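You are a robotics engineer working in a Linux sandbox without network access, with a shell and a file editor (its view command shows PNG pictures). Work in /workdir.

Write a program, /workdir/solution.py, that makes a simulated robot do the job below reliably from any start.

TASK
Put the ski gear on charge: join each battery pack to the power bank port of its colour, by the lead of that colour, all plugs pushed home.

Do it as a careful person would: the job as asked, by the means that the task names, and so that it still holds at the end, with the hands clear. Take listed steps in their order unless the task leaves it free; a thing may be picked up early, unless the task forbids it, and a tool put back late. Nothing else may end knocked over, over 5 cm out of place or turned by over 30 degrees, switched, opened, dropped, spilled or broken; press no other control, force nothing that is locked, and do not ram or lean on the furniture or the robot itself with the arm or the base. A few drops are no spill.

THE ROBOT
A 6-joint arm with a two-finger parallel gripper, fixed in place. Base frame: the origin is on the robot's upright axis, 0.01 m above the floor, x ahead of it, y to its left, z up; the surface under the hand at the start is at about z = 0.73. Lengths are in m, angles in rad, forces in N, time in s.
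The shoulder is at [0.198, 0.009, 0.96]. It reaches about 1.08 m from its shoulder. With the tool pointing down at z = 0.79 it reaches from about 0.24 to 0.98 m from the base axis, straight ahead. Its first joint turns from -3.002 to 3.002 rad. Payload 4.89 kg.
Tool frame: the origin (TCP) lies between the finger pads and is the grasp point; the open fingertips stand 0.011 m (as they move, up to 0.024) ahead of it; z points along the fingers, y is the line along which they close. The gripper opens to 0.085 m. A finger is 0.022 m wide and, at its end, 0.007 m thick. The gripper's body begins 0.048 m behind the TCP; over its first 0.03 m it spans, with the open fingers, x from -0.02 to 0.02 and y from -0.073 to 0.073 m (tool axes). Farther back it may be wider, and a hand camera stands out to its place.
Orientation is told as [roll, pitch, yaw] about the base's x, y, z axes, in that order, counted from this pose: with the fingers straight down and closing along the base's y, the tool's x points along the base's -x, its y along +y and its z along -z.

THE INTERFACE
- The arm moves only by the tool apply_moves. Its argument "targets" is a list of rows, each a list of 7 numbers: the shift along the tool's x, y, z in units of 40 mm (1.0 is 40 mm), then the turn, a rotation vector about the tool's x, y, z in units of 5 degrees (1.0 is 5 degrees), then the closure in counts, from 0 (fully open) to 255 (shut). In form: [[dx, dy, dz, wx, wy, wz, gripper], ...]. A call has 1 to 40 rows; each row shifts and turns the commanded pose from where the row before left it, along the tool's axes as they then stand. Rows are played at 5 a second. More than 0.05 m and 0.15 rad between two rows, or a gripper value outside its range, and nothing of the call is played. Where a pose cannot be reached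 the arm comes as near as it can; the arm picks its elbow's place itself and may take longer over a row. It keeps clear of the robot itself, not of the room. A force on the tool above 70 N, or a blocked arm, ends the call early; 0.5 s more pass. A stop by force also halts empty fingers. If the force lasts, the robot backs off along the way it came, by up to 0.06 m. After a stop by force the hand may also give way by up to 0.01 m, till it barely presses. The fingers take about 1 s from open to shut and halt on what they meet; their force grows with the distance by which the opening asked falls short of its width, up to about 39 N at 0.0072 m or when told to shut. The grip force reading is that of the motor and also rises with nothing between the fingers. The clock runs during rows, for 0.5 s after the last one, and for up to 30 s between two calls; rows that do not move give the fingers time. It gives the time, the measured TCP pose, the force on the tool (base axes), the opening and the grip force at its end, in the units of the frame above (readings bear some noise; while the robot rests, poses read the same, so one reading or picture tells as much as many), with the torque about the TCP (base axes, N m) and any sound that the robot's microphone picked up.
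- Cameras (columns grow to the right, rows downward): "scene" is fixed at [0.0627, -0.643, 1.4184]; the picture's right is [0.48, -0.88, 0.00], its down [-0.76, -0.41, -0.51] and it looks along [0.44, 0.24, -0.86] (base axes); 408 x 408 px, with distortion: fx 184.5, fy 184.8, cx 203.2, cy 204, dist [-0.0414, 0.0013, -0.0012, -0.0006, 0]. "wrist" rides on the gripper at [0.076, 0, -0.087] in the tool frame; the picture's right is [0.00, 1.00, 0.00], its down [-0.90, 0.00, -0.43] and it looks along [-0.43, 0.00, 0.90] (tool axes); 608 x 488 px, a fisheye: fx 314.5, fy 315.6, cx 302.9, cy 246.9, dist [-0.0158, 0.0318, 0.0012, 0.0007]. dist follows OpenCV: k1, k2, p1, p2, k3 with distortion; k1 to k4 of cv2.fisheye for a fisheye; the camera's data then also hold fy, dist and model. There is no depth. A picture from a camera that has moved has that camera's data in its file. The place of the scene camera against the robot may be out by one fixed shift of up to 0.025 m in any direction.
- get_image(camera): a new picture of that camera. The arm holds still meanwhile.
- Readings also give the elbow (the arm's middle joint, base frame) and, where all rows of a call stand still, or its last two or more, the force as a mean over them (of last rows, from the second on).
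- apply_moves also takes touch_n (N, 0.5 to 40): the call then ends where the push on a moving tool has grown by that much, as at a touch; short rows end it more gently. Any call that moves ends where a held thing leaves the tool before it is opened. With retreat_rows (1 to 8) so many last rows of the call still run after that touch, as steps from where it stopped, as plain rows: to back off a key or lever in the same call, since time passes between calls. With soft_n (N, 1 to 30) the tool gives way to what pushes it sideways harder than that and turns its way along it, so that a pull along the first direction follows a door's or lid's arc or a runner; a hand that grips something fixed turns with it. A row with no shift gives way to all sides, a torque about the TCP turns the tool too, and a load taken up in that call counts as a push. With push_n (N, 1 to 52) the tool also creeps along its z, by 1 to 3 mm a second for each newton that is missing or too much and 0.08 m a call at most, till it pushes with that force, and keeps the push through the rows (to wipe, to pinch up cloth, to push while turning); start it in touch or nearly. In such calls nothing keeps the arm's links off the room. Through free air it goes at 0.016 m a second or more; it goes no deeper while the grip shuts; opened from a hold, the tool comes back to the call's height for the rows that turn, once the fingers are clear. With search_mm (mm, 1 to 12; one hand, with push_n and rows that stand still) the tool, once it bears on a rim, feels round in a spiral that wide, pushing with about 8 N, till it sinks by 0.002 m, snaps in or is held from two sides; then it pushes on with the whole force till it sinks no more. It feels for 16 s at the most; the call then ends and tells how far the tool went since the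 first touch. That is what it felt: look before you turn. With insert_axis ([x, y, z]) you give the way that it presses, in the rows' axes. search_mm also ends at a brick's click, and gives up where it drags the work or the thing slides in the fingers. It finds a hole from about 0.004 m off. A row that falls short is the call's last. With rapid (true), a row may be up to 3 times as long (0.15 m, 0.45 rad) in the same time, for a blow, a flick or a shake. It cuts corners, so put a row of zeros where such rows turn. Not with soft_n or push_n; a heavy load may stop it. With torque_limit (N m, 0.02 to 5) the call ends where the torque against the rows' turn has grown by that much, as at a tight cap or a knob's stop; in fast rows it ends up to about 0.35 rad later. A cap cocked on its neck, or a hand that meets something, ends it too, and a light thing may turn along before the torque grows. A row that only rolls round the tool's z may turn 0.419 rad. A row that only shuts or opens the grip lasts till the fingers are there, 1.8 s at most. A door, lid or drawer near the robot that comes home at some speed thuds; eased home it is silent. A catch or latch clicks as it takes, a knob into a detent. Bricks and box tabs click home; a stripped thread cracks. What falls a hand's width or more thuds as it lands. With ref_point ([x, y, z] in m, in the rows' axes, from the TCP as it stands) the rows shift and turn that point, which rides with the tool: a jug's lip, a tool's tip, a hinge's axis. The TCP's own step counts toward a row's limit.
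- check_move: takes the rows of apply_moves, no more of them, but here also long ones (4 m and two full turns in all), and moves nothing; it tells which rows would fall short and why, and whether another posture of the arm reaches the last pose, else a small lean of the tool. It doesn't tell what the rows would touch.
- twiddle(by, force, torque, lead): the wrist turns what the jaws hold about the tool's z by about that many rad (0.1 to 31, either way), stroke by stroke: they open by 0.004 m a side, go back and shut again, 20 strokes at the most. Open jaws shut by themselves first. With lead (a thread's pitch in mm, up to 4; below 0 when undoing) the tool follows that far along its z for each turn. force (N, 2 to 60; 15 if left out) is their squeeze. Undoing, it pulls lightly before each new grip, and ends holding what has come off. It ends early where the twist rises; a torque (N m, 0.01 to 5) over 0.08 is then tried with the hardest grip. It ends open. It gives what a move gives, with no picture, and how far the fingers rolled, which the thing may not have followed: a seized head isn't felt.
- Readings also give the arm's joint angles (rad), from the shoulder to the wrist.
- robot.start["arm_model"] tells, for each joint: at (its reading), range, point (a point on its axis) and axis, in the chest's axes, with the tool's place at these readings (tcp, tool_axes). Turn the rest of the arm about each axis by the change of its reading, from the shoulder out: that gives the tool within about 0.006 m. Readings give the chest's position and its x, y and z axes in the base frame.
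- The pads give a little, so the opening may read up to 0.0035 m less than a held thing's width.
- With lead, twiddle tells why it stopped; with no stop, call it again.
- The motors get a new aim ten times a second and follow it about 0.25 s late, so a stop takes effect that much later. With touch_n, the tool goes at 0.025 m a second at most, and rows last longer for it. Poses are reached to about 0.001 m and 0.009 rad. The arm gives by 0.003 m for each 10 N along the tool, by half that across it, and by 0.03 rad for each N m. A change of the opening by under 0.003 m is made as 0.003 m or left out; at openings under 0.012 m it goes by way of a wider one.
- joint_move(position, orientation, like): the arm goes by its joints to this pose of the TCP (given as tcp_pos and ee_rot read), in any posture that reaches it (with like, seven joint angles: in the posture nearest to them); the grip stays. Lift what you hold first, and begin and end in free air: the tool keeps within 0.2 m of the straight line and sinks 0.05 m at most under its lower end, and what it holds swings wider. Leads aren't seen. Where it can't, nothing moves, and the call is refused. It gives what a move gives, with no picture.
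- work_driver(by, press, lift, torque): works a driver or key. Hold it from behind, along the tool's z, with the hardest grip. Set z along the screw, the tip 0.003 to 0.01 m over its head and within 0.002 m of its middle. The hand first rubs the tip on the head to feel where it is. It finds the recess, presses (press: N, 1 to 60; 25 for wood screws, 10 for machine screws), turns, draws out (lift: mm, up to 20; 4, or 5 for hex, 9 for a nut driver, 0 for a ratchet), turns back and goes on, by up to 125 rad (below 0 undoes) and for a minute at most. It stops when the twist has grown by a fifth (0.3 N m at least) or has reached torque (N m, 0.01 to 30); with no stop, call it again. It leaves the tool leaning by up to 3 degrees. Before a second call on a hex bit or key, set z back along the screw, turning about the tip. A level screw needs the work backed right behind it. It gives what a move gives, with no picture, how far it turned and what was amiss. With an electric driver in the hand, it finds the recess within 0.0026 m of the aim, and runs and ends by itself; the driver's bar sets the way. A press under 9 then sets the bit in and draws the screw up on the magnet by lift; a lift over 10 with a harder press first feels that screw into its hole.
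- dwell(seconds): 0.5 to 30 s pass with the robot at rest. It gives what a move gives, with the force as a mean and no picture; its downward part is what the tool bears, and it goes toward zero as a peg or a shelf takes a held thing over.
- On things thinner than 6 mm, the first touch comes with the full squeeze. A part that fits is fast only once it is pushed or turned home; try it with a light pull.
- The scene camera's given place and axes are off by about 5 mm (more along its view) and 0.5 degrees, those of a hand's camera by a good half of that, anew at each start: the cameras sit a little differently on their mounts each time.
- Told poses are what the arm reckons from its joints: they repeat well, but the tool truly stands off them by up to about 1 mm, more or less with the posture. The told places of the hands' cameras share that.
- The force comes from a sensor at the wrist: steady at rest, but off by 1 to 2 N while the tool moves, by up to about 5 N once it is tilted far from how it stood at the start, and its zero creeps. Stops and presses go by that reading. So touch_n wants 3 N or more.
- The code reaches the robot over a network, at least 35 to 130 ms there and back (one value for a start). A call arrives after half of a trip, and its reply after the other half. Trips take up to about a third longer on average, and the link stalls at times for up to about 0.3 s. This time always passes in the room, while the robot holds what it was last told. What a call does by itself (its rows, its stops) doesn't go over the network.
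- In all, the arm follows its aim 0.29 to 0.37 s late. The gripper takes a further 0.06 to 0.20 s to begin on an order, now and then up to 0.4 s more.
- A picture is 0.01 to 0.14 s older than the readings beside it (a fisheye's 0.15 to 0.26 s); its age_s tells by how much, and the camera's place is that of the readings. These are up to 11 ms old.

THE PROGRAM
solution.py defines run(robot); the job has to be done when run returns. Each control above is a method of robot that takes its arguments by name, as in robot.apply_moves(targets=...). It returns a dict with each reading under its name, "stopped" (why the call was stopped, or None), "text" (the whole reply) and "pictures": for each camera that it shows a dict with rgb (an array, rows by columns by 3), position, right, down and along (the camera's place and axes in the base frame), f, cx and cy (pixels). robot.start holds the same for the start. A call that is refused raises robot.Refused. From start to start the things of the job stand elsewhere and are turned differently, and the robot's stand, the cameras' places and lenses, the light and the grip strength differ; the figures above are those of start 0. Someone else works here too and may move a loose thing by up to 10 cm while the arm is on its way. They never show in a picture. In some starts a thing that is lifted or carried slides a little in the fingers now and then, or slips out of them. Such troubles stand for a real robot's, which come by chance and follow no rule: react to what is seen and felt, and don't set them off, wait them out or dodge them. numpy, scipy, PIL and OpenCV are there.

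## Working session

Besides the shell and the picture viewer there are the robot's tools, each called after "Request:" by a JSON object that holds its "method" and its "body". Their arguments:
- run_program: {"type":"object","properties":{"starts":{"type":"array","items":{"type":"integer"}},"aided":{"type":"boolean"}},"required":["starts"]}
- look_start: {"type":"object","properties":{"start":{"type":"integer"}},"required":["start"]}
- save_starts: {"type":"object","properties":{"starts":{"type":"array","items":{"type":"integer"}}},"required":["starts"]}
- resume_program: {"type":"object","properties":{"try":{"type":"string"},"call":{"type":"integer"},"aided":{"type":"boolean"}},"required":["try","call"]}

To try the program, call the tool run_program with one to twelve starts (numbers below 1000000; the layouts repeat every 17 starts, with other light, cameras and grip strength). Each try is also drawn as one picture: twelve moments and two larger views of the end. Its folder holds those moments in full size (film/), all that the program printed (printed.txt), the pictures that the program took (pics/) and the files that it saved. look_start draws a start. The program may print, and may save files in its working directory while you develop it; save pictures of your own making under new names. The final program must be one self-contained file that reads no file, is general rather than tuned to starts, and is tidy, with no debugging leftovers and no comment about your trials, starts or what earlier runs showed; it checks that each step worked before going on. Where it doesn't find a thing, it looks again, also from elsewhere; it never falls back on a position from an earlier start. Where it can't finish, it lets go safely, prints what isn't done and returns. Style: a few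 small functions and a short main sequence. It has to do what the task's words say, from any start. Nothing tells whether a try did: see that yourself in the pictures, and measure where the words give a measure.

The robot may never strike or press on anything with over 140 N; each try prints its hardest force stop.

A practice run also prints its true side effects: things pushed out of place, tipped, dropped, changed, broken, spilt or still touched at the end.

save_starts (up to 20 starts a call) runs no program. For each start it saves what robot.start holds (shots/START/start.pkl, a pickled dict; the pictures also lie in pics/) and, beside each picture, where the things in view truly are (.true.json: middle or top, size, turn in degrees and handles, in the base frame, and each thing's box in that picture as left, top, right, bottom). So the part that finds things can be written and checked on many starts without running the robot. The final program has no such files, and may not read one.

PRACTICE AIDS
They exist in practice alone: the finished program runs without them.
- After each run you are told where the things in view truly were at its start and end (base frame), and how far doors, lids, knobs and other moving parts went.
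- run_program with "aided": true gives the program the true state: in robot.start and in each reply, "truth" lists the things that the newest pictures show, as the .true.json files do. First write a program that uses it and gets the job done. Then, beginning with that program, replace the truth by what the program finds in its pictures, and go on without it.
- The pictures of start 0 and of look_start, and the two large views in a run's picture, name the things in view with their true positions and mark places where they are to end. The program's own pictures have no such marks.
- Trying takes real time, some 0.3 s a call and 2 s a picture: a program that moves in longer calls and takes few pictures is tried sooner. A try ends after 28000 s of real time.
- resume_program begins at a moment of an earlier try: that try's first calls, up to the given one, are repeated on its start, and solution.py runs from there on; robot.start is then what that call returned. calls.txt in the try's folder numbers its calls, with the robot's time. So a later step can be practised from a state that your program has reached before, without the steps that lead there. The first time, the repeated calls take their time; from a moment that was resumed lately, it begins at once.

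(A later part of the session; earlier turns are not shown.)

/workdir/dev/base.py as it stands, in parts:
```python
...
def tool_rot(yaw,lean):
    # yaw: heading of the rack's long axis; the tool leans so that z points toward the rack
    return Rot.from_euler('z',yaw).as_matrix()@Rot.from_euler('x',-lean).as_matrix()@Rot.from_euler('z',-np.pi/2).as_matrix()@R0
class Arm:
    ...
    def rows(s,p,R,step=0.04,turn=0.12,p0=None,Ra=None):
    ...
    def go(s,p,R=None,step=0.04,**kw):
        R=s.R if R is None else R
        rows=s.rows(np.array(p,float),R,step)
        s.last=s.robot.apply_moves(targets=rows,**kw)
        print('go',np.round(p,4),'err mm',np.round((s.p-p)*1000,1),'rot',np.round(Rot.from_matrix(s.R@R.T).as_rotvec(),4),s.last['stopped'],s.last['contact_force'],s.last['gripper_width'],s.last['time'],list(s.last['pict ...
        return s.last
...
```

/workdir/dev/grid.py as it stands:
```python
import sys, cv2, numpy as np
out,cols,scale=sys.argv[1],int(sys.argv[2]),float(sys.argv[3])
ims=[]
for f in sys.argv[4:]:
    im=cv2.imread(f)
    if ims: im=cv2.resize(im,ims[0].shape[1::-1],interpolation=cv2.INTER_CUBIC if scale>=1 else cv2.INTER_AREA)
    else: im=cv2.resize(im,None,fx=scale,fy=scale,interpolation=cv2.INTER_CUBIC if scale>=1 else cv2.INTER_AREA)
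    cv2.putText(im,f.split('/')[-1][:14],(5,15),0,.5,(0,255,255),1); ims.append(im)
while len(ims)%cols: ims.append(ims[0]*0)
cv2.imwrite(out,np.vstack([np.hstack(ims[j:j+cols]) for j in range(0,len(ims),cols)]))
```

Request:
{"method": "run_program", "body": {"starts": [17,19,22,26,27,28,29,30,31]}}

```text
start 17: the program ran to its end; ended at 17 s after 17 calls; force stops 0; side effects: none; picture: runs/004_start17/film.png
truly, at the start (base frame, m): red charging lead middle [0.652, -0.309, 0.739]; red flat plug middle [0.736, -0.363, 0.741], turned -141.0 degrees; red round plug middle [0.706, -0.399, 0.742], turned -137.0 degrees; orange charging lead middle [0.819, -0.198, 0.738]; orange flat plug middle [0.831, -0.299, 0.741], turned 174.0 degrees; orange round plug middle [0.786, -0.294, 0.742], turned 174.0 degrees; yellow charging lead middle [0.616, -0.268, 0.738]; yellow flat plug middle [0.646, -0.364, 0.742], turned -171.0 degrees; yellow round plug middle [0.601, -0.369, 0.742], turned -175.0 degrees; blue charging lead middle [0.515, -0.276, 0.738]; blue flat plug middle [0.562, -0.366, 0.741], turned -166.0 degrees; blue round plug middle [0.517, -0.378, 0.742], turned -166.0 degrees; green charging lead middle [0.47, -0.341, 0.738]; green flat plug middle [0.478, -0.445, 0.741], turned 158.0 degrees; green round plug middle [0.435, -0.428, 0.742], turned 158.0 degrees; carousel post middle [0.218, -0.6, 0.815], turned -167.0 degrees
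truly, at the end (base frame, m): red charging lead middle [0.652, -0.309, 0.739]; red flat plug middle [0.736, -0.363, 0.741], turned -141.0 degrees; red round plug middle [0.706, -0.399, 0.742], turned -137.0 degrees; orange charging lead middle [0.819, -0.198, 0.738]; orange flat plug middle [0.831, -0.299, 0.741], turned 174.0 degrees; orange round plug middle [0.786, -0.294, 0.742], turned 174.0 degrees; yellow charging lead middle [0.616, -0.268, 0.738]; yellow flat plug middle [0.646, -0.364, 0.742], turned -171.0 degrees; yellow round plug middle [0.601, -0.369, 0.742], turned -175.0 degrees; blue charging lead middle [0.515, -0.276, 0.738]; blue flat plug middle [0.562, -0.366, 0.741], turned -166.0 degrees; blue round plug middle [0.517, -0.378, 0.742], turned -166.0 degrees; green charging lead middle [0.47, -0.341, 0.738]; green flat plug middle [0.478, -0.445, 0.741], turned 158.0 degrees; green round plug middle [0.435, -0.428, 0.742], turned 158.0 degrees; carousel post middle [0.218, -0.6, 0.815], turned -167.0 degrees
go [ 0.4278 -0.3635  1.13  ] err mm [0.  0.1 0. ] rot [-0.002  0.     0.   ] None [0.2, -0.2, -0.4] 0.0852 1.3 []
go [ 0.3801 -0.3163  1.13  ] err mm [ 0.1 -0.3 -0.3] rot [-0.0001 -0.0014  0.0009] None [0.3, -0.1, 0.2] 0.0852 3.7 []
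  still [ 0.4 -0.2 -0.3] [-0.0007 -0.0007  0.0025]
  still [ 0.4 -0.2 -0.3] [-0.0007 -0.0007  0.0025]
go [ 0.3801 -0.3163  1.13  ] err mm [ 0.4 -0.2 -0.2] rot [-0.0007 -0.0007  0.0025] None [0.4, 0.3, 0.1] 0.0852 6.3 []
go [ 0.3801 -0.3163  1.13  ] err mm [-1.1  0.2  0.7] rot [-0.0007 -0.0007 -0.0055] None [0.6, 0.3, 0.4] 0.0852 7.2 []
{'stopped': None, 'text': 'would fall short: row 2 (row 2: joint 3 at its end (1 is at the shoulder); short by 0.424 m and 0.0 rad; no clear posture reaches the last pose from here)', 'would fall short': 'row 2 (row 2: joint 3 at its end (1 is at the shoulder); short by 0.424 m and 0.0 rad; no clear posture reaches the last pose from here)', 'pictures': {}}
{'stopped': None, 'text': 'every row is in reach', 'every row is in reach': '', 'pictures': {}}
go [ 0.5028 -0.0804  1.13  ] err mm [-0.5  0.9  0.2] rot [ 0.002   0.0007 -0.0017] None [0.7, -0.4, 0.0] 0.0852 9.6 []
  still [-0.4  0.3  0.2] [ 0.0043 -0.0018 -0.0014]
  still [-0.4  0.3  0.2] [ 0.0043 -0.0018 -0.0014]
go [ 0.1456 -0.4418  1.13  ] err mm [ 0.4 -0.4  2. ] rot [-0.0027  0.0032  0.0009] None [0.2, 0.4, 0.1] 0.0852 14.8 []
  still [ 0.9 -0.4  1.7] [-0.0013  0.0016  0.0017]
  still [ 0.9 -0.4  1.8] [-0.0013  0.0016  0.0017]

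start 19: the program ran to its end; ended at 9 s after 13 calls; force stops 0; side effects: none; picture: runs/004_start19/film.png
truly, at the start (base frame, m): red charging lead middle [0.462, -0.641, 0.748]; red flat plug middle [0.5, -0.736, 0.751], turned -171.0 degrees; red round plug middle [0.454, -0.743, 0.751], turned -171.0 degrees; orange charging lead middle [0.58, -0.635, 0.748]; orange flat plug middle [0.61, -0.732, 0.751], turned -175.0 degrees; orange round plug middle [0.565, -0.736, 0.751], turned -175.0 degrees; yellow charging lead middle [0.376, -0.626, 0.748]; yellow flat plug middle [0.396, -0.726, 0.751], turned 179.0 degrees; yellow round plug middle [0.35, -0.725, 0.751], turned 179.0 degrees; blue charging lead middle [0.282, -0.605, 0.748]; blue flat plug middle [0.307, -0.705, 0.751], turned -177.0 degrees; blue round plug middle [0.265, -0.703, 0.751], turned -177.0 degrees; green charging lead middle [0.218, -0.639, 0.749]; green flat plug middle [0.202, -0.738, 0.751], turned 161.0 degrees; green round plug middle [0.159, -0.724, 0.751], turned 159.0 degrees; carousel post middle [-0.075, -0.795, 0.825], turned 174.0 degrees
truly, at the end (base frame, m): red charging lead middle [0.462, -0.641, 0.748]; red flat plug middle [0.5, -0.736, 0.751], turned -171.0 degrees; red round plug middle [0.454, -0.743, 0.751], turned -171.0 degrees; orange charging lead middle [0.58, -0.635, 0.748]; orange flat plug middle [0.61, -0.732, 0.751], turned -175.0 degrees; orange round plug middle [0.565, -0.736, 0.751], turned -175.0 degrees; yellow charging lead middle [0.376, -0.626, 0.748]; yellow flat plug middle [0.396, -0.726, 0.751], turned 179.0 degrees; yellow round plug middle [0.35, -0.725, 0.751], turned 179.0 degrees; blue charging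 lead middle [0.282, -0.605, 0.748]; blue flat plug middle [0.307, -0.705, 0.751], turned -177.0 degrees; blue round plug middle [0.265, -0.703, 0.751], turned -177.0 degrees; green charging lead middle [0.218, -0.639, 0.749]; green flat plug middle [0.202, -0.738, 0.751], turned 161.0 degrees; green round plug middle [0.159, -0.724, 0.751], turned 159.0 degrees; carousel post middle [-0.075, -0.795, 0.825], turned 174.0 degrees
go [-0.1378 -0.7636  1.13  ] err mm [-0.5 -0.1 -0.2] rot [0. 0. 0.] None [-0.3, -0.2, -0.6] 0.0853 0.8 []
go [-0.0528 -0.4356  1.13  ] err mm [ -80.2 -308.7    0. ] rot [0.3583 0.2801 1.6905] None [-0.4, -0.6, 0.2] 0.0853 1.9 []
  still [-8.030e+01 -3.088e+02 -1.000e-01] [0.3583 0.2801 1.6905]
  still [-8.020e+01 -3.088e+02 -1.000e-01] [0.3583 0.2801 1.6905]
go [-0.0528 -0.4356  1.13  ] err mm [-8.030e+01 -3.088e+02 -1.000e-01] rot [0.3583 0.2801 1.6905] None [-0.4, -0.7, 0.2] 0.0853 4.6 []
go [-0.0528 -0.4356  1.13  ] err mm [-8.030e+01 -3.088e+02 -1.000e-01] rot [0.3583 0.2801 1.6905] None [-0.6, -0.5, 0.0] 0.0853 5.5 []
{'stopped': None, 'text': 'would fall short: row 2 (row 2: joint 3 at its end (1 is at the shoulder); short by 0.25 m and 0.0 rad; no clear posture reaches the last pose from here)', 'would fall short': 'row 2 (row 2: joint 3 at its end (1 is at the shoulder); short by 0.25 m and 0.0 rad; no clear posture reaches the last pose from here)', 'pictures': {}}
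{'stopped': None, 'text': 'every row is in reach', 'every row is in reach': '', 'pictures': {}}
go [ 0.2128 -0.4232  1.13  ] err mm [-3.459e+02 -3.212e+02 -1.000e-01] rot [0.2414 0.3474 1.1005] None [-0.3, -0.6, 0.0] 0.0853 6.8 []
  still [-3.459e+02 -3.212e+02 -1.000e-01] [0.2414 0.3474 1.1005]
  still [-3.458e+02 -3.212e+02 -1.000e-01] [0.2414 0.3474 1.1005]

start 22: the program ran to its end; ended at 8 s after 13 calls; force stops 0; side effects: none; picture: runs/004_start22/film.png
truly, at the start (base frame, m): red charging lead middle [0.422, -0.474, 0.744]; red flat plug middle [0.42, -0.575, 0.747], turned 166.0 degrees; red round plug middle [0.375, -0.564, 0.747], turned 166.0 degrees; orange charging lead middle [0.587, -0.544, 0.744]; orange flat plug middle [0.54, -0.634, 0.747], turned 140.0 degrees; orange round plug middle [0.505, -0.605, 0.747], turned 140.0 degrees; yellow charging lead middle [0.283, -0.511, 0.744]; yellow flat plug middle [0.296, -0.609, 0.747], turned -180.0 degrees; yellow round plug middle [0.25, -0.609, 0.747], turned -180.0 degrees; blue charging lead middle [0.22, -0.421, 0.745]; blue flat plug middle [0.247, -0.525, 0.747], turned -175.0 degrees; blue round plug middle [0.202, -0.516, 0.747], turned -175.0 degrees; green charging lead middle [0.162, -0.423, 0.745]; green flat plug middle [0.156, -0.522, 0.747], turned 163.0 degrees; green round plug middle [0.112, -0.514, 0.747], turned 162.0 degrees; carousel post middle [-0.17, -0.599, 0.821], turned 168.0 degrees
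truly, at the end (base frame, m): red charging lead middle [0.422, -0.474, 0.744]; red flat plug middle [0.42, -0.575, 0.747], turned 166.0 degrees; red round plug middle [0.375, -0.564, 0.747], turned 166.0 degrees; orange charging lead middle [0.587, -0.544, 0.744]; orange flat plug middle [0.54, -0.634, 0.747], turned 140.0 degrees; orange round plug middle [0.505, -0.605, 0.747], turned 140.0 degrees; yellow charging lead middle [0.283, -0.511, 0.744]; yellow flat plug middle [0.296, -0.609, 0.747], turned -180.0 degrees; yellow round plug middle [0.25, -0.609, 0.747], turned -180.0 degrees; blue charging lead middle [0.22, -0.421, 0.745]; blue flat plug middle [0.247, -0.525, 0.747], turned -175.0 degrees; blue round plug middle [0.202, -0.516, 0.747], turned -175.0 degrees; green charging lead middle [0.162, -0.423, 0.745]; green flat plug middle [0.156, -0.522, 0.747], turned 163.0 degrees; green round plug middle [0.112, -0.514, 0.747], turned 162.0 degrees; carousel post middle [-0.17, -0.599, 0.821], turned 168.0 degrees
go [-0.1094 -0.7679  1.13  ] err mm [ 0.   0.6 -0.1] rot [-0.002 -0.    -0.   ] None [-0.2, 0.3, 0.3] 0.0851 0.9 []
go [-0.0369 -0.4394  1.13  ] err mm [ -65.8 -298.    -0.3] rot [0.3356 0.2728 1.5917] None [-0.7, -0.2, 0.7] 0.0851 2.0 []
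  still [ -65.9 -298.    -0.4] [0.3376 0.272  1.5941]
  still [ -65.9 -298.    -0.4] [0.3363 0.2738 1.5936]
go [-0.0369 -0.4394  1.13  ] err mm [ -65.9 -298.1   -0.4] rot [0.3363 0.2738 1.5936] None [-0.7, 0.0, 0.6] 0.0851 4.6 []
go [-0.0369 -0.4394  1.13  ] err mm [ -65.9 -298.    -0.4] rot [0.3363 0.2738 1.5936] None [-0.6, -0.4, 0.4] 0.0851 5.5 []
{'stopped': None, 'text': 'would fall short: row 2 (row 2: joint 3 at its end (1 is at the shoulder); short by 0.334 m and 0.0 rad; no clear posture reaches the last pose from here)', 'would fall short': 'row 2 (row 2: joint 3 at its end (1 is at the shoulder); short by 0.334 m and 0.0 rad; no clear posture reaches the last pose from here)', 'pictures': {}}
{'stopped': None, 'text': 'every row is in reach', 'every row is in reach': '', 'pictures': {}}
go [ 0.2281 -0.4174  1.13  ] err mm [-329.3 -317.8    0.6] rot [0.2248 0.3375 1.0026] None [0.0, -0.1, 0.3] 0.0851 6.5 []
  still [-329.4 -317.8    0.4] [0.2248 0.3375 1.0026]
  still [-329.3 -317.9    0.5] [0.2248 0.3375 1.0026]

start 26: the program ran to its end; ended at 17 s after 17 calls; force stops 0; side effects: none; picture: runs/004_start26/film.png
truly, at the start (base frame, m): red charging lead middle [0.427, -0.692, 0.742]; red flat plug middle [0.443, -0.793, 0.745], turned 176.0 degrees; red round plug middle [0.397, -0.789, 0.745], turned 176.0 degrees; orange charging lead middle [0.511, -0.705, 0.742]; orange flat plug middle [0.544, -0.801, 0.745], turned -174.0 degrees; orange round plug middle [0.498, -0.806, 0.745], turned -174.0 degrees; yellow charging lead middle [0.313, -0.657, 0.742]; yellow flat plug middle [0.337, -0.756, 0.745], turned -179.0 degrees; yellow round plug middle [0.291, -0.757, 0.745], turned -179.0 degrees; blue charging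 lead middle [0.213, -0.598, 0.742]; blue flat plug middle [0.216, -0.7, 0.745], turned 169.0 degrees; blue round plug middle [0.171, -0.691, 0.745], turned 169.0 degrees; green charging lead middle [0.091, -0.59, 0.742]; green flat plug middle [0.095, -0.692, 0.745], turned 169.0 degrees; green round plug middle [0.049, -0.683, 0.745], turned 169.0 degrees
truly, at the end (base frame, m): red charging lead middle [0.427, -0.692, 0.742]; red flat plug middle [0.443, -0.793, 0.745], turned 176.0 degrees; red round plug middle [0.397, -0.789, 0.745], turned 176.0 degrees; orange charging lead middle [0.511, -0.705, 0.742]; orange flat plug middle [0.544, -0.801, 0.745], turned -174.0 degrees; orange round plug middle [0.498, -0.806, 0.745], turned -174.0 degrees; yellow charging lead middle [0.313, -0.657, 0.742]; yellow flat plug middle [0.337, -0.756, 0.745], turned -179.0 degrees; yellow round plug middle [0.291, -0.757, 0.745], turned -179.0 degrees; blue charging lead middle [0.213, -0.598, 0.742]; blue flat plug middle [0.216, -0.7, 0.745], turned 169.0 degrees; blue round plug middle [0.171, -0.691, 0.745], turned 169.0 degrees; green charging lead middle [0.091, -0.59, 0.742]; green flat plug middle [0.095, -0.692, 0.745], turned 169.0 degrees; green round plug middle [0.049, -0.683, 0.745], turned 169.0 degrees
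go [ 0.2221 -0.5579  1.13  ] err mm [0.1 0.1 0. ] rot [-0.002  0.     0.   ] None [-0.2, -0.4, -0.7] 0.0851 0.9 []
go [ 0.1856 -0.4321  1.13  ] err mm [0.1 0.1 0.5] rot [-0.0016 -0.0052  0.0001] None [-1.0, -1.6, -0.4] 0.0851 4.0 []
  still [ 0.  -0.2  0.2] [ 0.0001 -0.0038  0.0017]
  still [ 0.  -0.2  0.2] [-0.0019 -0.0043  0.0017]
go [ 0.1856 -0.4321  1.13  ] err mm [-0.1 -0.4  0.3] rot [0.0058 0.0017 0.002 ] None [-1.3, -1.8, -0.1] 0.0851 6.8 []
go [ 0.1856 -0.4321  1.13  ] err mm [-0.9  0.8  0.1] rot [-0.007   0.0027  0.001 ] None [-1.0, -1.5, -0.4] 0.0851 7.7 []
{'stopped': None, 'text': 'would fall short: row 2 (row 2: joint 3 at its end (1 is at the shoulder); short by 0.424 m and 0.0 rad; no clear posture reaches the last pose from here)', 'would fall short': 'row 2 (row 2: joint 3 at its end (1 is at the shoulder); short by 0.424 m and 0.0 rad; no clear posture reaches the last pose from here)', 'pictures': {}}
{'stopped': None, 'text': 'every row is in reach', 'every row is in reach': '', 'pictures': {}}
go [ 0.4076 -0.2858  1.13  ] err mm [ 1.8 -0.7  0.6] rot [ 0.0031  0.0052 -0.0064] None [-0.2, -1.4, -0.9] 0.0851 10.1 []
  still [ 1.4 -1.1  0.6] [ 0.0039  0.0033 -0.0076]
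  still [ 1.4 -1.1  0.6] [ 0.0039  0.0033 -0.0076]
go [-0.0804 -0.4275  1.13  ] err mm [176.4  49.6  -1.1] rot [ 0.0008 -0.0019  0.4348] None [-0.8, -1.3, -0.5] 0.0851 14.6 []
  still [176.8  49.4  -1.6] [ 0.0007 -0.0028  0.4352]
  still [176.7  49.4  -1.6] [ 0.0007 -0.0028  0.4352]

start 27: the program ran to its end; ended at 15 s after 17 calls; force stops 0; side effects: none; picture: runs/004_start27/film.png
truly, at the start (base frame, m): red charging lead middle [0.674, -0.37, 0.751]; red flat plug middle [0.674, -0.473, 0.753], turned 165.0 degrees; red round plug middle [0.63, -0.46, 0.753], turned 171.0 degrees; orange charging lead middle [0.696, -0.364, 0.751]; orange flat plug middle [0.78, -0.413, 0.752], turned -139.0 degrees; orange round plug middle [0.753, -0.453, 0.753], turned -135.0 degrees; yellow charging lead middle [0.545, -0.395, 0.749]; yellow flat plug middle [0.576, -0.492, 0.752], turned -175.0 degrees; yellow round plug middle [0.53, -0.496, 0.753], turned -175.0 degrees; blue charging lead middle [0.436, -0.393, 0.749]; blue flat plug middle [0.472, -0.489, 0.752], turned -172.0 degrees; blue round plug middle [0.426, -0.495, 0.753], turned -172.0 degrees; green charging lead middle [0.321, -0.46, 0.749]; green flat plug middle [0.345, -0.559, 0.752], turned -179.0 degrees; green round plug middle [0.299, -0.56, 0.753], turned -179.0 degrees
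truly, at the end (base frame, m): red charging lead middle [0.674, -0.37, 0.751]; red flat plug middle [0.674, -0.473, 0.753], turned 165.0 degrees; red round plug middle [0.63, -0.46, 0.753], turned 171.0 degrees; orange charging lead middle [0.696, -0.364, 0.751]; orange flat plug middle [0.78, -0.413, 0.752], turned -139.0 degrees; orange round plug middle [0.753, -0.453, 0.753], turned -135.0 degrees; yellow charging lead middle [0.545, -0.395, 0.749]; yellow flat plug middle [0.576, -0.492, 0.752], turned -175.0 degrees; yellow round plug middle [0.53, -0.496, 0.753], turned -175.0 degrees; blue charging lead middle [0.436, -0.393, 0.749]; blue flat plug middle [0.472, -0.489, 0.752], turned -172.0 degrees; blue round plug middle [0.426, -0.495, 0.753], turned -172.0 degrees; green charging lead middle [0.321, -0.46, 0.749]; green flat plug middle [0.345, -0.559, 0.752], turned -179.0 degrees; green round plug middle [0.299, -0.56, 0.753], turned -179.0 degrees
go [0.5601 0.009  1.13  ] err mm [-0.1  0.1 -0.1] rot [0. 0. 0.] None [0.0, -0.2, -0.2] 0.0851 1.4 []
go [0.5099 0.0081 1.13  ] err mm [-0.   0.2 -0.3] rot [ 0.    -0.002  0.005] None [0.3, 0.1, -0.3] 0.0851 2.9 []
  still [-0.   0.   0.1] [ 0.    -0.002  0.005]
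  still [-0.  0.  0.] [ 0.    -0.002  0.005]
go [0.5099 0.0081 1.13  ] err mm [-0.   0.   0.1] rot [-0.0018 -0.002  -0.0048] None [0.5, 0.1, -0.5] 0.0851 5.4 []
go [0.5099 0.0081 1.13  ] err mm [ 0.2 -0.1  0.2] rot [0.0064 0.0011 0.0039] None [0.5, 0.2, -0.6] 0.0851 6.2 []
{'stopped': None, 'text': 'would fall short: row 2 (row 2: joint 3 at its end (1 is at the shoulder); short by 0.425 m and 0.0 rad; no clear posture reaches the last pose from here)', 'would fall short': 'row 2 (row 2: joint 3 at its end (1 is at the shoulder); short by 0.425 m and 0.0 rad; no clear posture reaches the last pose from here)', 'pictures': {}}
{'stopped': None, 'text': 'every row is in reach', 'every row is in reach': '', 'pictures': {}}
go [0.4268 0.2607 1.13  ] err mm [ 0.4  0.9 -1.1] rot [-0.0047  0.0003 -0.0016] None [0.9, 0.3, -0.4] 0.0851 8.6 []
  still [ 0.8  0.7 -1.1] [-0.0023  0.0033 -0.003 ]
  still [ 0.8  0.7 -1.1] [-0.0023  0.0033 -0.003 ]
go [ 0.4359 -0.2474  1.13  ] err mm [-0.1 -0.7  0.9] rot [ 0.0027 -0.0042 -0.001 ] None [-0.3, -0.2, -0.6] 0.0851 13.7 []
  still [-0.  -0.3  0.8] [ 0.0001 -0.0048 -0.0018]
  still [-0.  -0.3  0.9] [ 0.0001 -0.0048 -0.0018]

start 28: the program ran to its end; ended at 16 s after 17 calls; force stops 0; side effects: none; picture: runs/004_start28/film.png
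truly, at the start (base frame, m): red charging lead middle [0.364, -0.634, 0.738]; red flat plug middle [0.373, -0.735, 0.741], turned 172.0 degrees; red round plug middle [0.327, -0.729, 0.742], turned 172.0 degrees; orange charging lead middle [0.498, -0.725, 0.738]; orange flat plug middle [0.514, -0.825, 0.741], turned 176.0 degrees; orange round plug middle [0.468, -0.823, 0.742], turned 176.0 degrees; yellow charging lead middle [0.283, -0.658, 0.738]; yellow flat plug middle [0.282, -0.76, 0.741], turned 167.0 degrees; yellow round plug middle [0.237, -0.75, 0.742], turned 167.0 degrees; blue charging lead middle [0.176, -0.657, 0.738]; blue flat plug middle [0.172, -0.749, 0.741], turned 175.0 degrees; blue round plug middle [0.126, -0.746, 0.742], turned 175.0 degrees; green charging lead middle [0.253, -0.568, 0.736]; green flat plug middle [0.231, -0.666, 0.741], turned 154.0 degrees; green round plug middle [0.189, -0.647, 0.742], turned 154.0 degrees
truly, at the end (base frame, m): red charging lead middle [0.364, -0.634, 0.738]; red flat plug middle [0.373, -0.735, 0.741], turned 172.0 degrees; red round plug middle [0.327, -0.729, 0.742], turned 172.0 degrees; orange charging lead middle [0.498, -0.725, 0.738]; orange flat plug middle [0.514, -0.825, 0.741], turned 176.0 degrees; orange round plug middle [0.468, -0.823, 0.742], turned 176.0 degrees; yellow charging lead middle [0.283, -0.658, 0.738]; yellow flat plug middle [0.282, -0.76, 0.741], turned 167.0 degrees; yellow round plug middle [0.237, -0.75, 0.742], turned 167.0 degrees; blue charging lead middle [0.176, -0.657, 0.738]; blue flat plug middle [0.172, -0.749, 0.741], turned 175.0 degrees; blue round plug middle [0.126, -0.746, 0.742], turned 175.0 degrees; green charging lead middle [0.253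, -0.568, 0.736]; green flat plug middle [0.231, -0.666, 0.741], turned 154.0 degrees; green round plug middle [0.189, -0.647, 0.742], turned 154.0 degrees
go [ 0.2496 -0.5019  1.13  ] err mm [ 0.  -0.1 -0.5] rot [0. 0. 0.] None [0.1, 0.2, -0.1] 0.0851 1.4 []
go [ 0.219 -0.421  1.13 ] err mm [-0.6 -0.   0.3] rot [-0.0047  0.0011 -0.0006] None [0.0, 0.3, -0.6] 0.0851 4.3 []
  still [-0.4 -0.2  0.3] [-0.0044  0.0032 -0.0004]
  still [-0.4 -0.2  0.3] [-0.0044  0.0032 -0.0004]
go [ 0.219 -0.421  1.13 ] err mm [0.4 0.3 0.6] rot [ 0.0038 -0.0015 -0.0002] None [0.0, 0.4, -0.7] 0.0851 6.8 []
go [ 0.219 -0.421  1.13 ] err mm [ 0.2  0.6 -0.7] rot [ 0.0038 -0.0015 -0.0002] None [0.1, 0.3, -0.7] 0.0851 7.7 []
{'stopped': None, 'text': 'would fall short: row 2 (row 2: joint 3 at its end (1 is at the shoulder); short by 0.424 m and 0.0 rad; no clear posture reaches the last pose from here)', 'would fall short': 'row 2 (row 2: joint 3 at its end (1 is at the shoulder); short by 0.424 m and 0.0 rad; no clear posture reaches the last pose from here)', 'pictures': {}}
{'stopped': None, 'text': 'every row is in reach', 'every row is in reach': '', 'pictures': {}}
go [ 0.4289 -0.2576  1.13  ] err mm [ 0.1 -0.3 -0.8] rot [-0.0049  0.001   0.0006] None [-0.3, -0.1, -0.8] 0.0851 10.0 []
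  still [-0.2 -0.6 -0.7] [-0.0034 -0.0001 -0.0006]
  still [-0.2 -0.6 -0.7] [-0.0034 -0.0001 -0.0006]
go [-0.0464 -0.4372  1.13  ] err mm [146.5  54.9   0.2] rot [-0.0039  0.002   0.3708] None [0.1, 0.6, -0.8] 0.0851 14.4 []
  still [146.8  54.9   0.3] [-0.0039  0.003   0.3704]
  still [146.8  54.9   0.3] [-0.0039  0.002   0.3708]

start 29: the program ran to its end; ended at 10 s after 13 calls; force stops 0; side effects: none; picture: runs/004_start29/film.png
truly, at the start (base frame, m): red charging lead middle [0.512, -0.571, 0.748]; red flat plug middle [0.552, -0.664, 0.751], turned -170.0 degrees; red round plug middle [0.507, -0.673, 0.752], turned -170.0 degrees; orange charging lead middle [0.607, -0.542, 0.747]; orange flat plug middle [0.669, -0.623, 0.751], turned -155.0 degrees; orange round plug middle [0.627, -0.642, 0.752], turned -155.0 degrees; yellow charging lead middle [0.438, -0.643, 0.748]; yellow flat plug middle [0.466, -0.741, 0.751], turned -177.0 degrees; yellow round plug middle [0.42, -0.744, 0.752], turned -177.0 degrees; blue charging lead middle [0.344, -0.64, 0.748]; blue flat plug middle [0.377, -0.737, 0.751], turned -174.0 degrees; blue round plug middle [0.331, -0.742, 0.752], turned -174.0 degrees; green charging lead middle [0.276, -0.628, 0.748]; green flat plug middle [0.282, -0.729, 0.751], turned 170.0 degrees; green round plug middle [0.237, -0.722, 0.752], turned 170.0 degrees; finial nut middle [-0.09, -0.661, 0.758], turned -2.0 degrees
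truly, at the end (base frame, m): red charging lead middle [0.512, -0.571, 0.748]; red flat plug middle [0.552, -0.664, 0.751], turned -170.0 degrees; red round plug middle [0.507, -0.673, 0.752], turned -170.0 degrees; orange charging lead middle [0.607, -0.542, 0.747]; orange flat plug middle [0.669, -0.623, 0.751], turned -155.0 degrees; orange round plug middle [0.627, -0.642, 0.752], turned -155.0 degrees; yellow charging lead middle [0.438, -0.643, 0.748]; yellow flat plug middle [0.466, -0.741, 0.751], turned -177.0 degrees; yellow round plug middle [0.42, -0.744, 0.752], turned -177.0 degrees; blue charging lead middle [0.344, -0.64, 0.748]; blue flat plug middle [0.377, -0.737, 0.751], turned -174.0 degrees; blue round plug middle [0.331, -0.742, 0.752], turned -174.0 degrees; green charging lead middle [0.276, -0.628, 0.748]; green flat plug middle [0.282, -0.729, 0.751], turned 170.0 degrees; green round plug middle [0.237, -0.722, 0.752], turned 170.0 degrees
go [-0.0208 -0.5604  1.13  ] err mm [-0.1  0.5  0. ] rot [-0.002  0.     0.   ] None [0.3, -0.6, -0.4] 0.0851 1.2 []
go [-0.0042 -0.4454  1.13  ] err mm [-13.6 -92.5  -0.2] rot [0.2868 0.2503 1.3518] None [-0.6, -0.8, 0.0] 0.0851 2.6 []
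  still [-13.6 -92.6  -0.3] [0.2877 0.2489 1.3543]
  still [-13.6 -92.6  -0.3] [0.2877 0.2489 1.3543]
go [-0.0042 -0.4454  1.13  ] err mm [-13.6 -92.6  -0.3] rot [0.2877 0.2489 1.3543] None [-0.5, -0.8, 0.1] 0.0851 5.1 []
go [-0.0042 -0.4454  1.13  ] err mm [-13.6 -92.6  -0.3] rot [0.2877 0.2489 1.3543] None [-0.5, -0.7, 0.0] 0.0851 5.9 []
{'stopped': None, 'text': 'would fall short: row 2 (row 2: joint 3 at its end (1 is at the shoulder); short by 0.229 m and 0.0 rad; no clear posture reaches the last pose from here)', 'would fall short': 'row 2 (row 2: joint 3 at its end (1 is at the shoulder); short by 0.229 m and 0.0 rad; no clear posture reaches the last pose from here)', 'pictures': {}}
{'stopped': None, 'text': 'every row is in reach', 'every row is in reach': '', 'pictures': {}}
go [ 0.2585 -0.4039  1.13  ] err mm [ 0.1  0.2 -0.2] rot [ 0.0037  0.0038 -0.0008] None [-0.6, 0.1, 0.0] 0.0851 8.4 []
  still [ 0.   0.1 -0.2] [ 0.0045  0.0022 -0.    ]
  still [-0.1 -0.  -0.2] [ 0.0045  0.0022 -0.    ]

start 30: the program ran to its end; ended at 12 s after 17 calls; force stops 0; side effects: none; picture: runs/004_start30/film.png
truly, at the start (base frame, m): red charging lead middle [0.503, -0.468, 0.736]; red flat plug middle [0.522, -0.568, 0.739], turned 178.0 degrees; red round plug middle [0.476, -0.567, 0.739], turned 178.0 degrees; orange charging lead middle [0.682, -0.544, 0.736]; orange flat plug middle [0.723, -0.637, 0.739], turned -170.0 degrees; orange round plug middle [0.678, -0.646, 0.739], turned -170.0 degrees; yellow charging lead middle [0.482, -0.544, 0.737]; yellow flat plug middle [0.522, -0.64, 0.739], turned -178.0 degrees; yellow round plug middle [0.476, -0.642, 0.739], turned -178.0 degrees; blue charging lead middle [0.414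, -0.503, 0.736]; blue flat plug middle [0.391, -0.602, 0.739], turned 154.0 degrees; blue round plug middle [0.349, -0.582, 0.739], turned 154.0 degrees; green charging lead middle [0.239, -0.5, 0.736]; green flat plug middle [0.267, -0.598, 0.739], turned -177.0 degrees; green round plug middle [0.221, -0.6, 0.739], turned -177.0 degrees; carousel post middle [0.024, -0.712, 0.813], turned 177.0 degrees
truly, at the end (base frame, m): red charging lead middle [0.503, -0.468, 0.736]; red flat plug middle [0.522, -0.568, 0.739], turned 178.0 degrees; red round plug middle [0.476, -0.567, 0.739], turned 178.0 degrees; orange charging lead middle [0.682, -0.544, 0.736]; orange flat plug middle [0.723, -0.637, 0.739], turned -170.0 degrees; orange round plug middle [0.678, -0.646, 0.739], turned -170.0 degrees; yellow charging lead middle [0.482, -0.544, 0.737]; yellow flat plug middle [0.522, -0.64, 0.739], turned -178.0 degrees; yellow round plug middle [0.476, -0.642, 0.739], turned -178.0 degrees; blue charging lead middle [0.414, -0.503, 0.736]; blue flat plug middle [0.391, -0.602, 0.739], turned 154.0 degrees; blue round plug middle [0.349, -0.582, 0.739], turned 154.0 degrees; green charging lead middle [0.239, -0.5, 0.736]; green flat plug middle [0.267, -0.598, 0.739], turned -177.0 degrees; green round plug middle [0.221, -0.6, 0.739], turned -177.0 degrees; carousel post middle [0.024, -0.712, 0.813], turned 177.0 degrees
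go [ 0.0627 -0.5698  1.13  ] err mm [0.1 0.1 0.7] rot [0.    0.002 0.   ] None [0.2, -0.2, -0.2] 0.0852 1.0 []
go [ 0.0621 -0.45    1.13  ] err mm [  0.4 -49.6  -0.1] rot [0.1354 0.1355 0.6387] None [0.6, -0.2, -0.3] 0.0852 3.5 []
  still [  0.4 -49.6  -0.3] [0.1376 0.1355 0.6411]
  still [  0.4 -49.6  -0.2] [0.1376 0.1355 0.6411]
go [ 0.0621 -0.45    1.13  ] err mm [  0.4 -49.6  -0.2] rot [0.1376 0.1355 0.6411] None [0.3, -0.1, -0.5] 0.0852 6.0 []
go [ 0.0621 -0.45    1.13  ] err mm [  0.4 -49.6  -0.2] rot [0.1376 0.1355 0.6411] None [0.4, -0.4, -0.1] 0.0852 6.9 []
{'stopped': None, 'text': 'would fall short: row 2 (row 2: joint 3 at its end (1 is at the shoulder); short by 0.43 m and 0.0 rad; no clear posture reaches the last pose from here)', 'would fall short': 'row 2 (row 2: joint 3 at its end (1 is at the shoulder); short by 0.43 m and 0.0 rad; no clear posture reaches the last pose from here)', 'pictures': {}}
{'stopped': None, 'text': 'every row is in reach', 'every row is in reach': '', 'pictures': {}}
go [ 0.3158 -0.3702  1.13  ] err mm [-2.533e+02 -1.294e+02 -2.000e-01] rot [0.0898 0.1672 0.0429] None [0.1, -0.3, -0.2] 0.0852 7.9 []
  still [-2.533e+02 -1.294e+02 -2.000e-01] [0.0898 0.1672 0.0429]
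  still [-2.533e+02 -1.294e+02 -2.000e-01] [0.0898 0.1672 0.0429]
go [-0.1923 -0.3726  1.13  ] err mm [ 2.548e+02 -1.270e+02 -2.000e-01] rot [0.1798 0.0931 1.2391] None [0.5, -0.3, -0.1] 0.0852 10.5 []
  still [ 2.548e+02 -1.270e+02 -2.000e-01] [0.1798 0.0931 1.2391]
  still [ 2.548e+02 -1.270e+02 -2.000e-01] [0.1798 0.0931 1.2391]

start 31: the program ran to its end; ended at 11 s after 13 calls; force stops 0; side effects: none; picture: runs/004_start31/film.png
truly, at the start (base frame, m): red charging lead middle [0.313, -0.586, 0.744]; red flat plug middle [0.372, -0.669, 0.747], turned -158.0 degrees; red round plug middle [0.329, -0.686, 0.748], turned -157.0 degrees; orange charging lead middle [0.522, -0.611, 0.744]; orange flat plug middle [0.48, -0.704, 0.747], turned 143.0 degrees; orange round plug middle [0.443, -0.676, 0.747], turned 143.0 degrees; yellow charging lead middle [0.292, -0.643, 0.745]; yellow flat plug middle [0.295, -0.745, 0.747], turned 169.0 degrees; yellow round plug middle [0.25, -0.736, 0.747], turned 169.0 degrees; blue charging lead middle [0.193, -0.629, 0.744]; blue flat plug middle [0.203, -0.73, 0.747], turned 173.0 degrees; blue round plug middle [0.158, -0.725, 0.747], turned 173.0 degrees; green charging lead middle [0.118, -0.557, 0.744]; green flat plug middle [0.116, -0.658, 0.747], turned 166.0 degrees; green round plug middle [0.071, -0.647, 0.747], turned 166.0 degrees; carousel post middle [-0.195, -0.757, 0.821], turned 169.0 degrees
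truly, at the end (base frame, m): red charging lead middle [0.313, -0.586, 0.744]; red flat plug middle [0.372, -0.669, 0.747], turned -158.0 degrees; red round plug middle [0.329, -0.686, 0.748], turned -157.0 degrees; orange charging lead middle [0.522, -0.611, 0.744]; orange flat plug middle [0.48, -0.704, 0.747], turned 143.0 degrees; orange round plug middle [0.443, -0.676, 0.747], turned 143.0 degrees; yellow charging lead middle [0.292, -0.643, 0.745]; yellow flat plug middle [0.295, -0.745, 0.747], turned 169.0 degrees; yellow round plug middle [0.25, -0.736, 0.747], turned 169.0 degrees; blue charging lead middle [0.193, -0.629, 0.744]; blue flat plug middle [0.203, -0.73, 0.747], turned 173.0 degrees; blue round plug middle [0.158, -0.725, 0.747], turned 173.0 degrees; green charging lead middle [0.118, -0.557, 0.744]; green flat plug middle [0.116, -0.658, 0.747], turned 166.0 degrees; green round plug middle [0.071, -0.647, 0.747], turned 166.0 degrees
go [ 0.0233 -0.5599  1.13  ] err mm [0.5 0.  0. ] rot [0. 0. 0.] None [0.3, -0.1, -0.7] 0.0853 0.9 []
go [ 0.0306 -0.449   1.13  ] err mm [ -3.3 -58.    0.1] rot [0.1797 0.1658 0.8403] None [0.0, -0.1, -0.2] 0.0853 3.3 []
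  still [ -3.3 -58.    0. ] [0.1796 0.1659 0.8413]
  still [ -3.3 -58.    0. ] [0.1796 0.1659 0.8413]
go [ 0.0306 -0.449   1.13  ] err mm [ -3.3 -58.    0. ] rot [0.1802 0.165  0.8323] None [0.1, 0.0, -0.2] 0.0853 6.3 []
go [ 0.0306 -0.449   1.13  ] err mm [ -3.3 -58.    0. ] rot [0.1802 0.165  0.8323] None [0.1, 0.2, -0.2] 0.0853 7.3 []
{'stopped': None, 'text': 'would fall short: row 2 (row 2: joint 3 at its end (1 is at the shoulder); short by 0.396 m and 0.0 rad; no clear posture reaches the last pose from here)', 'would fall short': 'row 2 (row 2: joint 3 at its end (1 is at the shoulder); short by 0.396 m and 0.0 rad; no clear posture reaches the last pose from here)', 'pictures': {}}
{'stopped': None, 'text': 'every row is in reach', 'every row is in reach': '', 'pictures': {}}
go [ 0.2893 -0.3872  1.13  ] err mm [-262.  -119.8    0. ] rot [0.1201 0.2053 0.2352] None [0.2, -0.2, 0.1] 0.0853 8.7 []
  still [-262.  -119.8    0. ] [0.1201 0.2053 0.2352]
  still [-262.  -119.8    0. ] [0.1201 0.2053 0.2352]
```

```bash
cd /workdir; python3 - <<'E'
import pickle,glob
for s in (19,22,29,30,31,26,28):
    r,l=pickle.load(open(sorted(glob.glob(f'runs/004_start{s}/v*.pkl'))[0 if s not in(26,28) else -1],'rb'))
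    print(s,l['joint angles'],l['elbow'],l['tcp_pos'], open(f'runs/004_start{s}/pics/000_scene.json').read()[:45])
E
cat dev/base.py > solution.py; cat >> solution.py <<'E'
def run(robot):
    a=Arm(robot)
    c=np.array([0.06,0,0]); b=np.arctan2(a.p[1],a.p[0]-0.06)
    print(a.last['joint angles'])
    a.go([*a.p[:2],1.13])
    p=c+[0.45*np.cos(b),0.45*np.sin(b),1.13]; R=tool_rot(b+np.pi/2,0.42)
    print(robot.check_move(targets=a.rows(p,R))['text'])
    print(a.go(p,R)['text'])
E
python3 dev/grid.py dev/a.png 4 1 runs/004_start{19,22,30,31}/film/00* runs/004_start{19,22,30,31}/film/11*
```

```text
19 [-2.007, 0.686, 0.0, 0.675, 1.377, 1.545, -1.904] [-0.048, -0.247, 1.2889] [-0.1331, -0.7444, 1.1299] {"position": [0.3891, -0.5132, 1.2749], "righ
22 [-1.979, 0.625, 0.0, 0.782, 1.431, 1.531, -1.815] [-0.0321, -0.231, 1.3051] [-0.1028, -0.7374, 1.1296] {"position": [0.0488, -0.6519, 1.4255], "righ
29 [-2.0, 0.042, 0.0, 1.58, 1.672, 1.492, -1.665] [0.059, -0.019, 1.3849] [-0.0178, -0.538, 1.1297] {"position": [0.2175, -0.6499, 1.4298], "righ
30 [-1.922, -0.161, 0.0, 1.826, 1.868, 1.403, -1.0] [0.0899, 0.062, 1.3789] [0.0625, -0.4996, 1.1298] {"position": [0.2242, -0.5081, 1.4191], "righ
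31 [-1.977, -0.115, 0.0, 1.766, 1.81, 1.419, -1.185] [0.0859, 0.042, 1.3821] [0.0273, -0.507, 1.13] {"position": [0.2157, -0.4993, 1.4276], "righ
26 [-1.981, -0.593, 0.0, 2.161, 1.932, 1.361, -0.489] [0.1609, 0.2149, 1.312] [0.0963, -0.3781, 1.1284] {"position": [0.3867, -0.5113, 1.2691], "righ
28 [-1.963, -0.583, 0.0, 2.154, 1.946, 1.365, -0.487] [0.156, 0.2129, 1.315] [0.1004, -0.3823, 1.1303] {"position": [0.3929, -0.6447, 1.4212], "righ
```

Request:
{"method": "run_program", "body": {"starts": [30]}}

```text
start 30: the program ran to its end; ended at 4 s after 3 calls; force stops 0; side effects: none; picture: runs/005_start30/film.png
truly, at the start (base frame, m): red charging lead middle [0.503, -0.468, 0.736]; red flat plug middle [0.522, -0.568, 0.739], turned 178.0 degrees; red round plug middle [0.476, -0.567, 0.739], turned 178.0 degrees; orange charging lead middle [0.682, -0.544, 0.736]; orange flat plug middle [0.723, -0.637, 0.739], turned -170.0 degrees; orange round plug middle [0.678, -0.646, 0.739], turned -170.0 degrees; yellow charging lead middle [0.482, -0.544, 0.737]; yellow flat plug middle [0.522, -0.64, 0.739], turned -178.0 degrees; yellow round plug middle [0.476, -0.642, 0.739], turned -178.0 degrees; blue charging lead middle [0.414, -0.503, 0.736]; blue flat plug middle [0.391, -0.602, 0.739], turned 154.0 degrees; blue round plug middle [0.349, -0.582, 0.739], turned 154.0 degrees; green charging lead middle [0.239, -0.5, 0.736]; green flat plug middle [0.267, -0.598, 0.739], turned -177.0 degrees; green round plug middle [0.221, -0.6, 0.739], turned -177.0 degrees; carousel post middle [0.024, -0.712, 0.813], turned 177.0 degrees
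truly, at the end (base frame, m): red charging lead middle [0.503, -0.468, 0.736]; red flat plug middle [0.522, -0.568, 0.739], turned 178.0 degrees; red round plug middle [0.476, -0.567, 0.739], turned 178.0 degrees; orange charging lead middle [0.682, -0.544, 0.736]; orange flat plug middle [0.723, -0.637, 0.739], turned -170.0 degrees; orange round plug middle [0.678, -0.646, 0.739], turned -170.0 degrees; yellow charging lead middle [0.482, -0.544, 0.737]; yellow flat plug middle [0.522, -0.64, 0.739], turned -178.0 degrees; yellow round plug middle [0.476, -0.642, 0.739], turned -178.0 degrees; blue charging lead middle [0.414, -0.503, 0.736]; blue flat plug middle [0.391, -0.602, 0.739], turned 154.0 degrees; blue round plug middle [0.349, -0.582, 0.739], turned 154.0 degrees; green charging lead middle [0.239, -0.5, 0.736]; green flat plug middle [0.267, -0.598, 0.739], turned -177.0 degrees; green round plug middle [0.221, -0.6, 0.739], turned -177.0 degrees; carousel post middle [0.024, -0.712, 0.813], turned 177.0 degrees
[-1.803, 0.162, 0.0, 1.595, 1.758, 1.569, -1.803]
go [ 0.0627 -0.5698  1.13  ] err mm [0.  0.  0.3] rot [0.    0.002 0.   ] None [0.1, 0.2, -0.3] 0.0852 1.1 []
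would fall short: row 9, 10, 11, 12, 13, 14 (row 9: the arm would meet the robot's body; short by 0.007 m and 0.105 rad; no clear posture reaches the last pose from here; it does with the tool turned by [0.0, 0.244, -0.105] rad about the base axes)
go [ 0.0621 -0.45    1.13  ] err mm [  0.8 -50.    0.3] rot [0.1406 0.1359 0.6445] None [0.5, -0.3, -0.3] 0.0852 3.5 []
time: 3.5
tcp_pos: [0.0629, -0.5, 1.1303]
ee_rot: [-0.084, -0.245, -0.892]
contact_force: [0.5, -0.3, -0.3]
torque: [0.03, 0.04, 0.0]
gripper_width: 0.0852
grasp_force: 0.1
joint angles: [-1.92, -0.157, 0.0, 1.819, 1.861, 1.407, -1.002]
elbow: [0.0889, 0.06, 1.3799]
out of reach, approached as far as the arm can: row 9 (row 9: the arm would meet the robot's body; short by 0.007 m and 0.105 rad)
joints allow a turn about the tool's z of: [4.014, -1.92]
chest position: [-0.0001, -0.0001, 0.9602]
chest axes: [[1.0, 0.0, 0.0], [0.0, 1.0, 0.0], [0.0, 0.0, 1.0]]
```

View /workdir/dev/a.png

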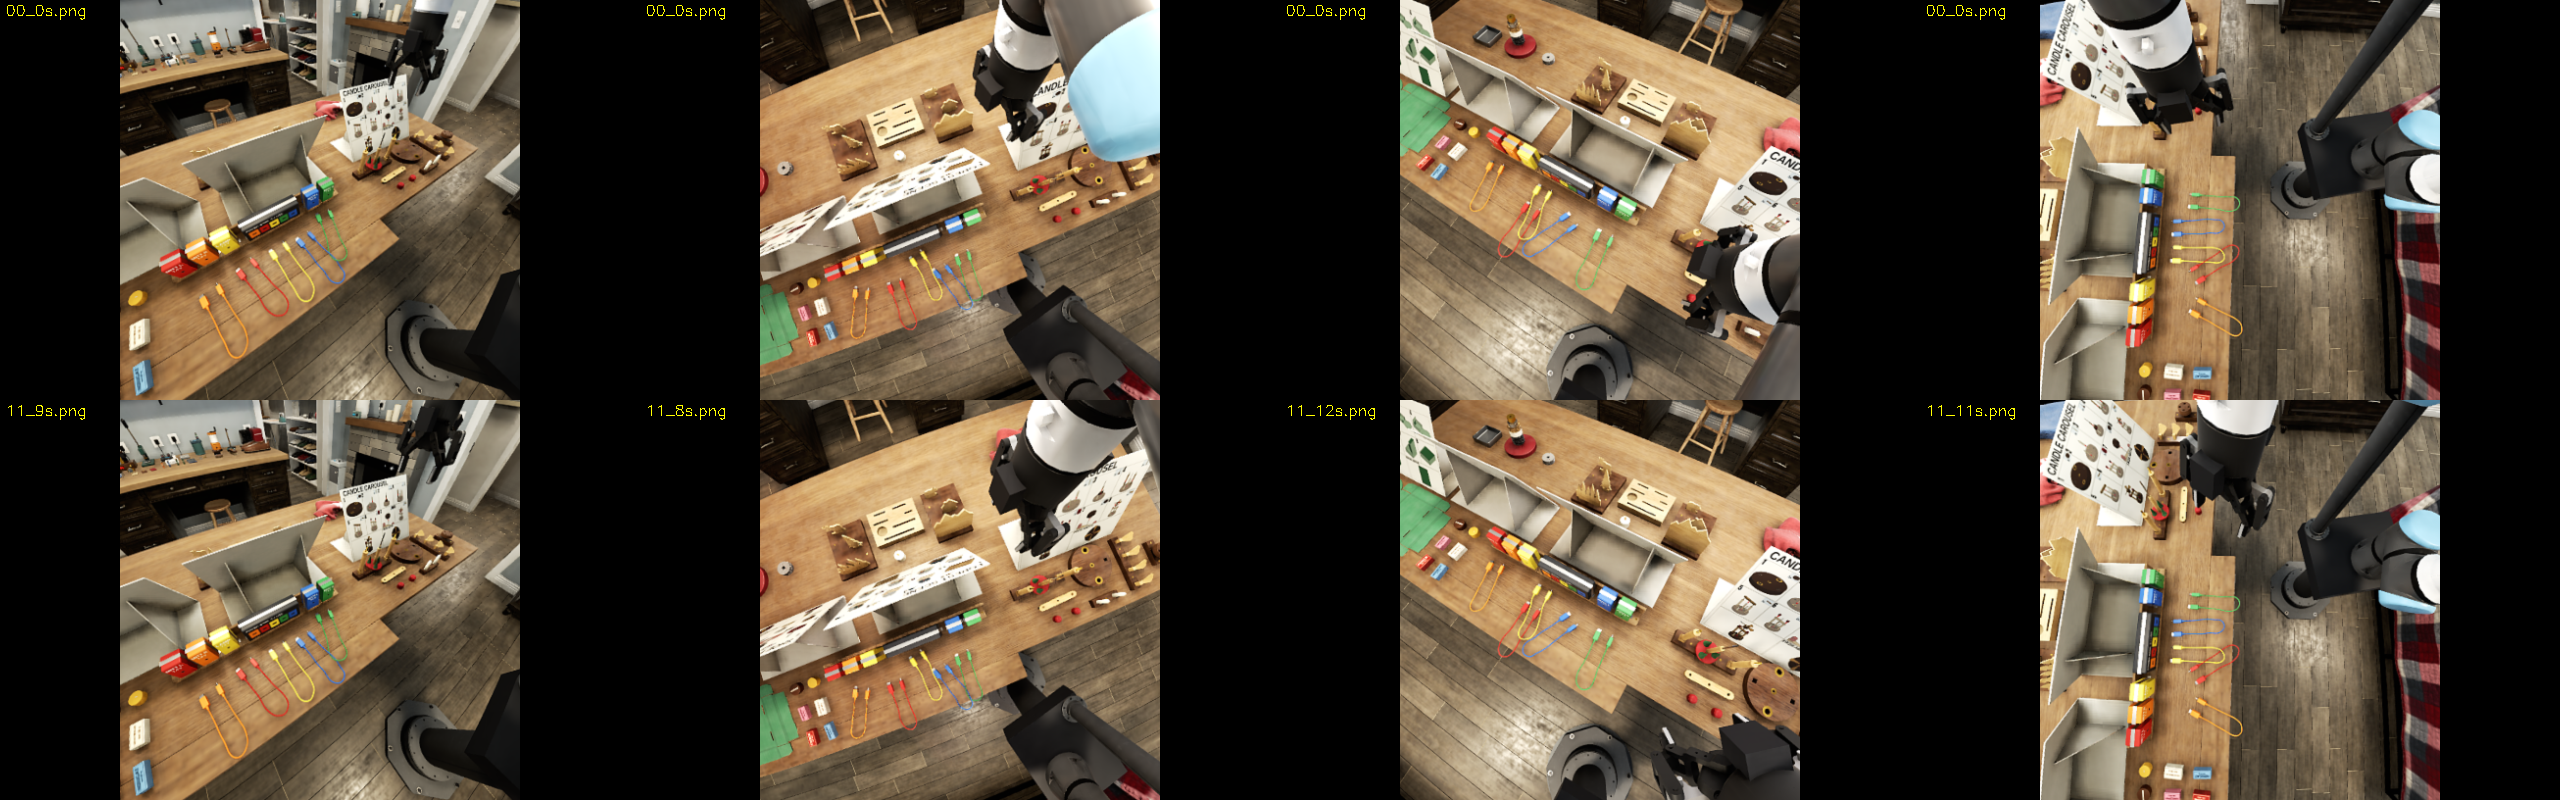

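```bash
cd /workdir; python3 dev/grid.py dev/a.png 3 0.9 $(ls runs/004_start17/pics/*wrist.png | sed -n 2p) $(ls runs/004_start26/pics/*wrist.png | sed -n 2p) $(ls runs/004_start27/pics/*wrist.png | sed -n 4p) $(ls runs/004_start28/pics/*wrist.png | sed -n '2p;3p') $(ls runs/004_start29/pics/*wrist.png | sed -n 3p)
```

```text
(no output)
```

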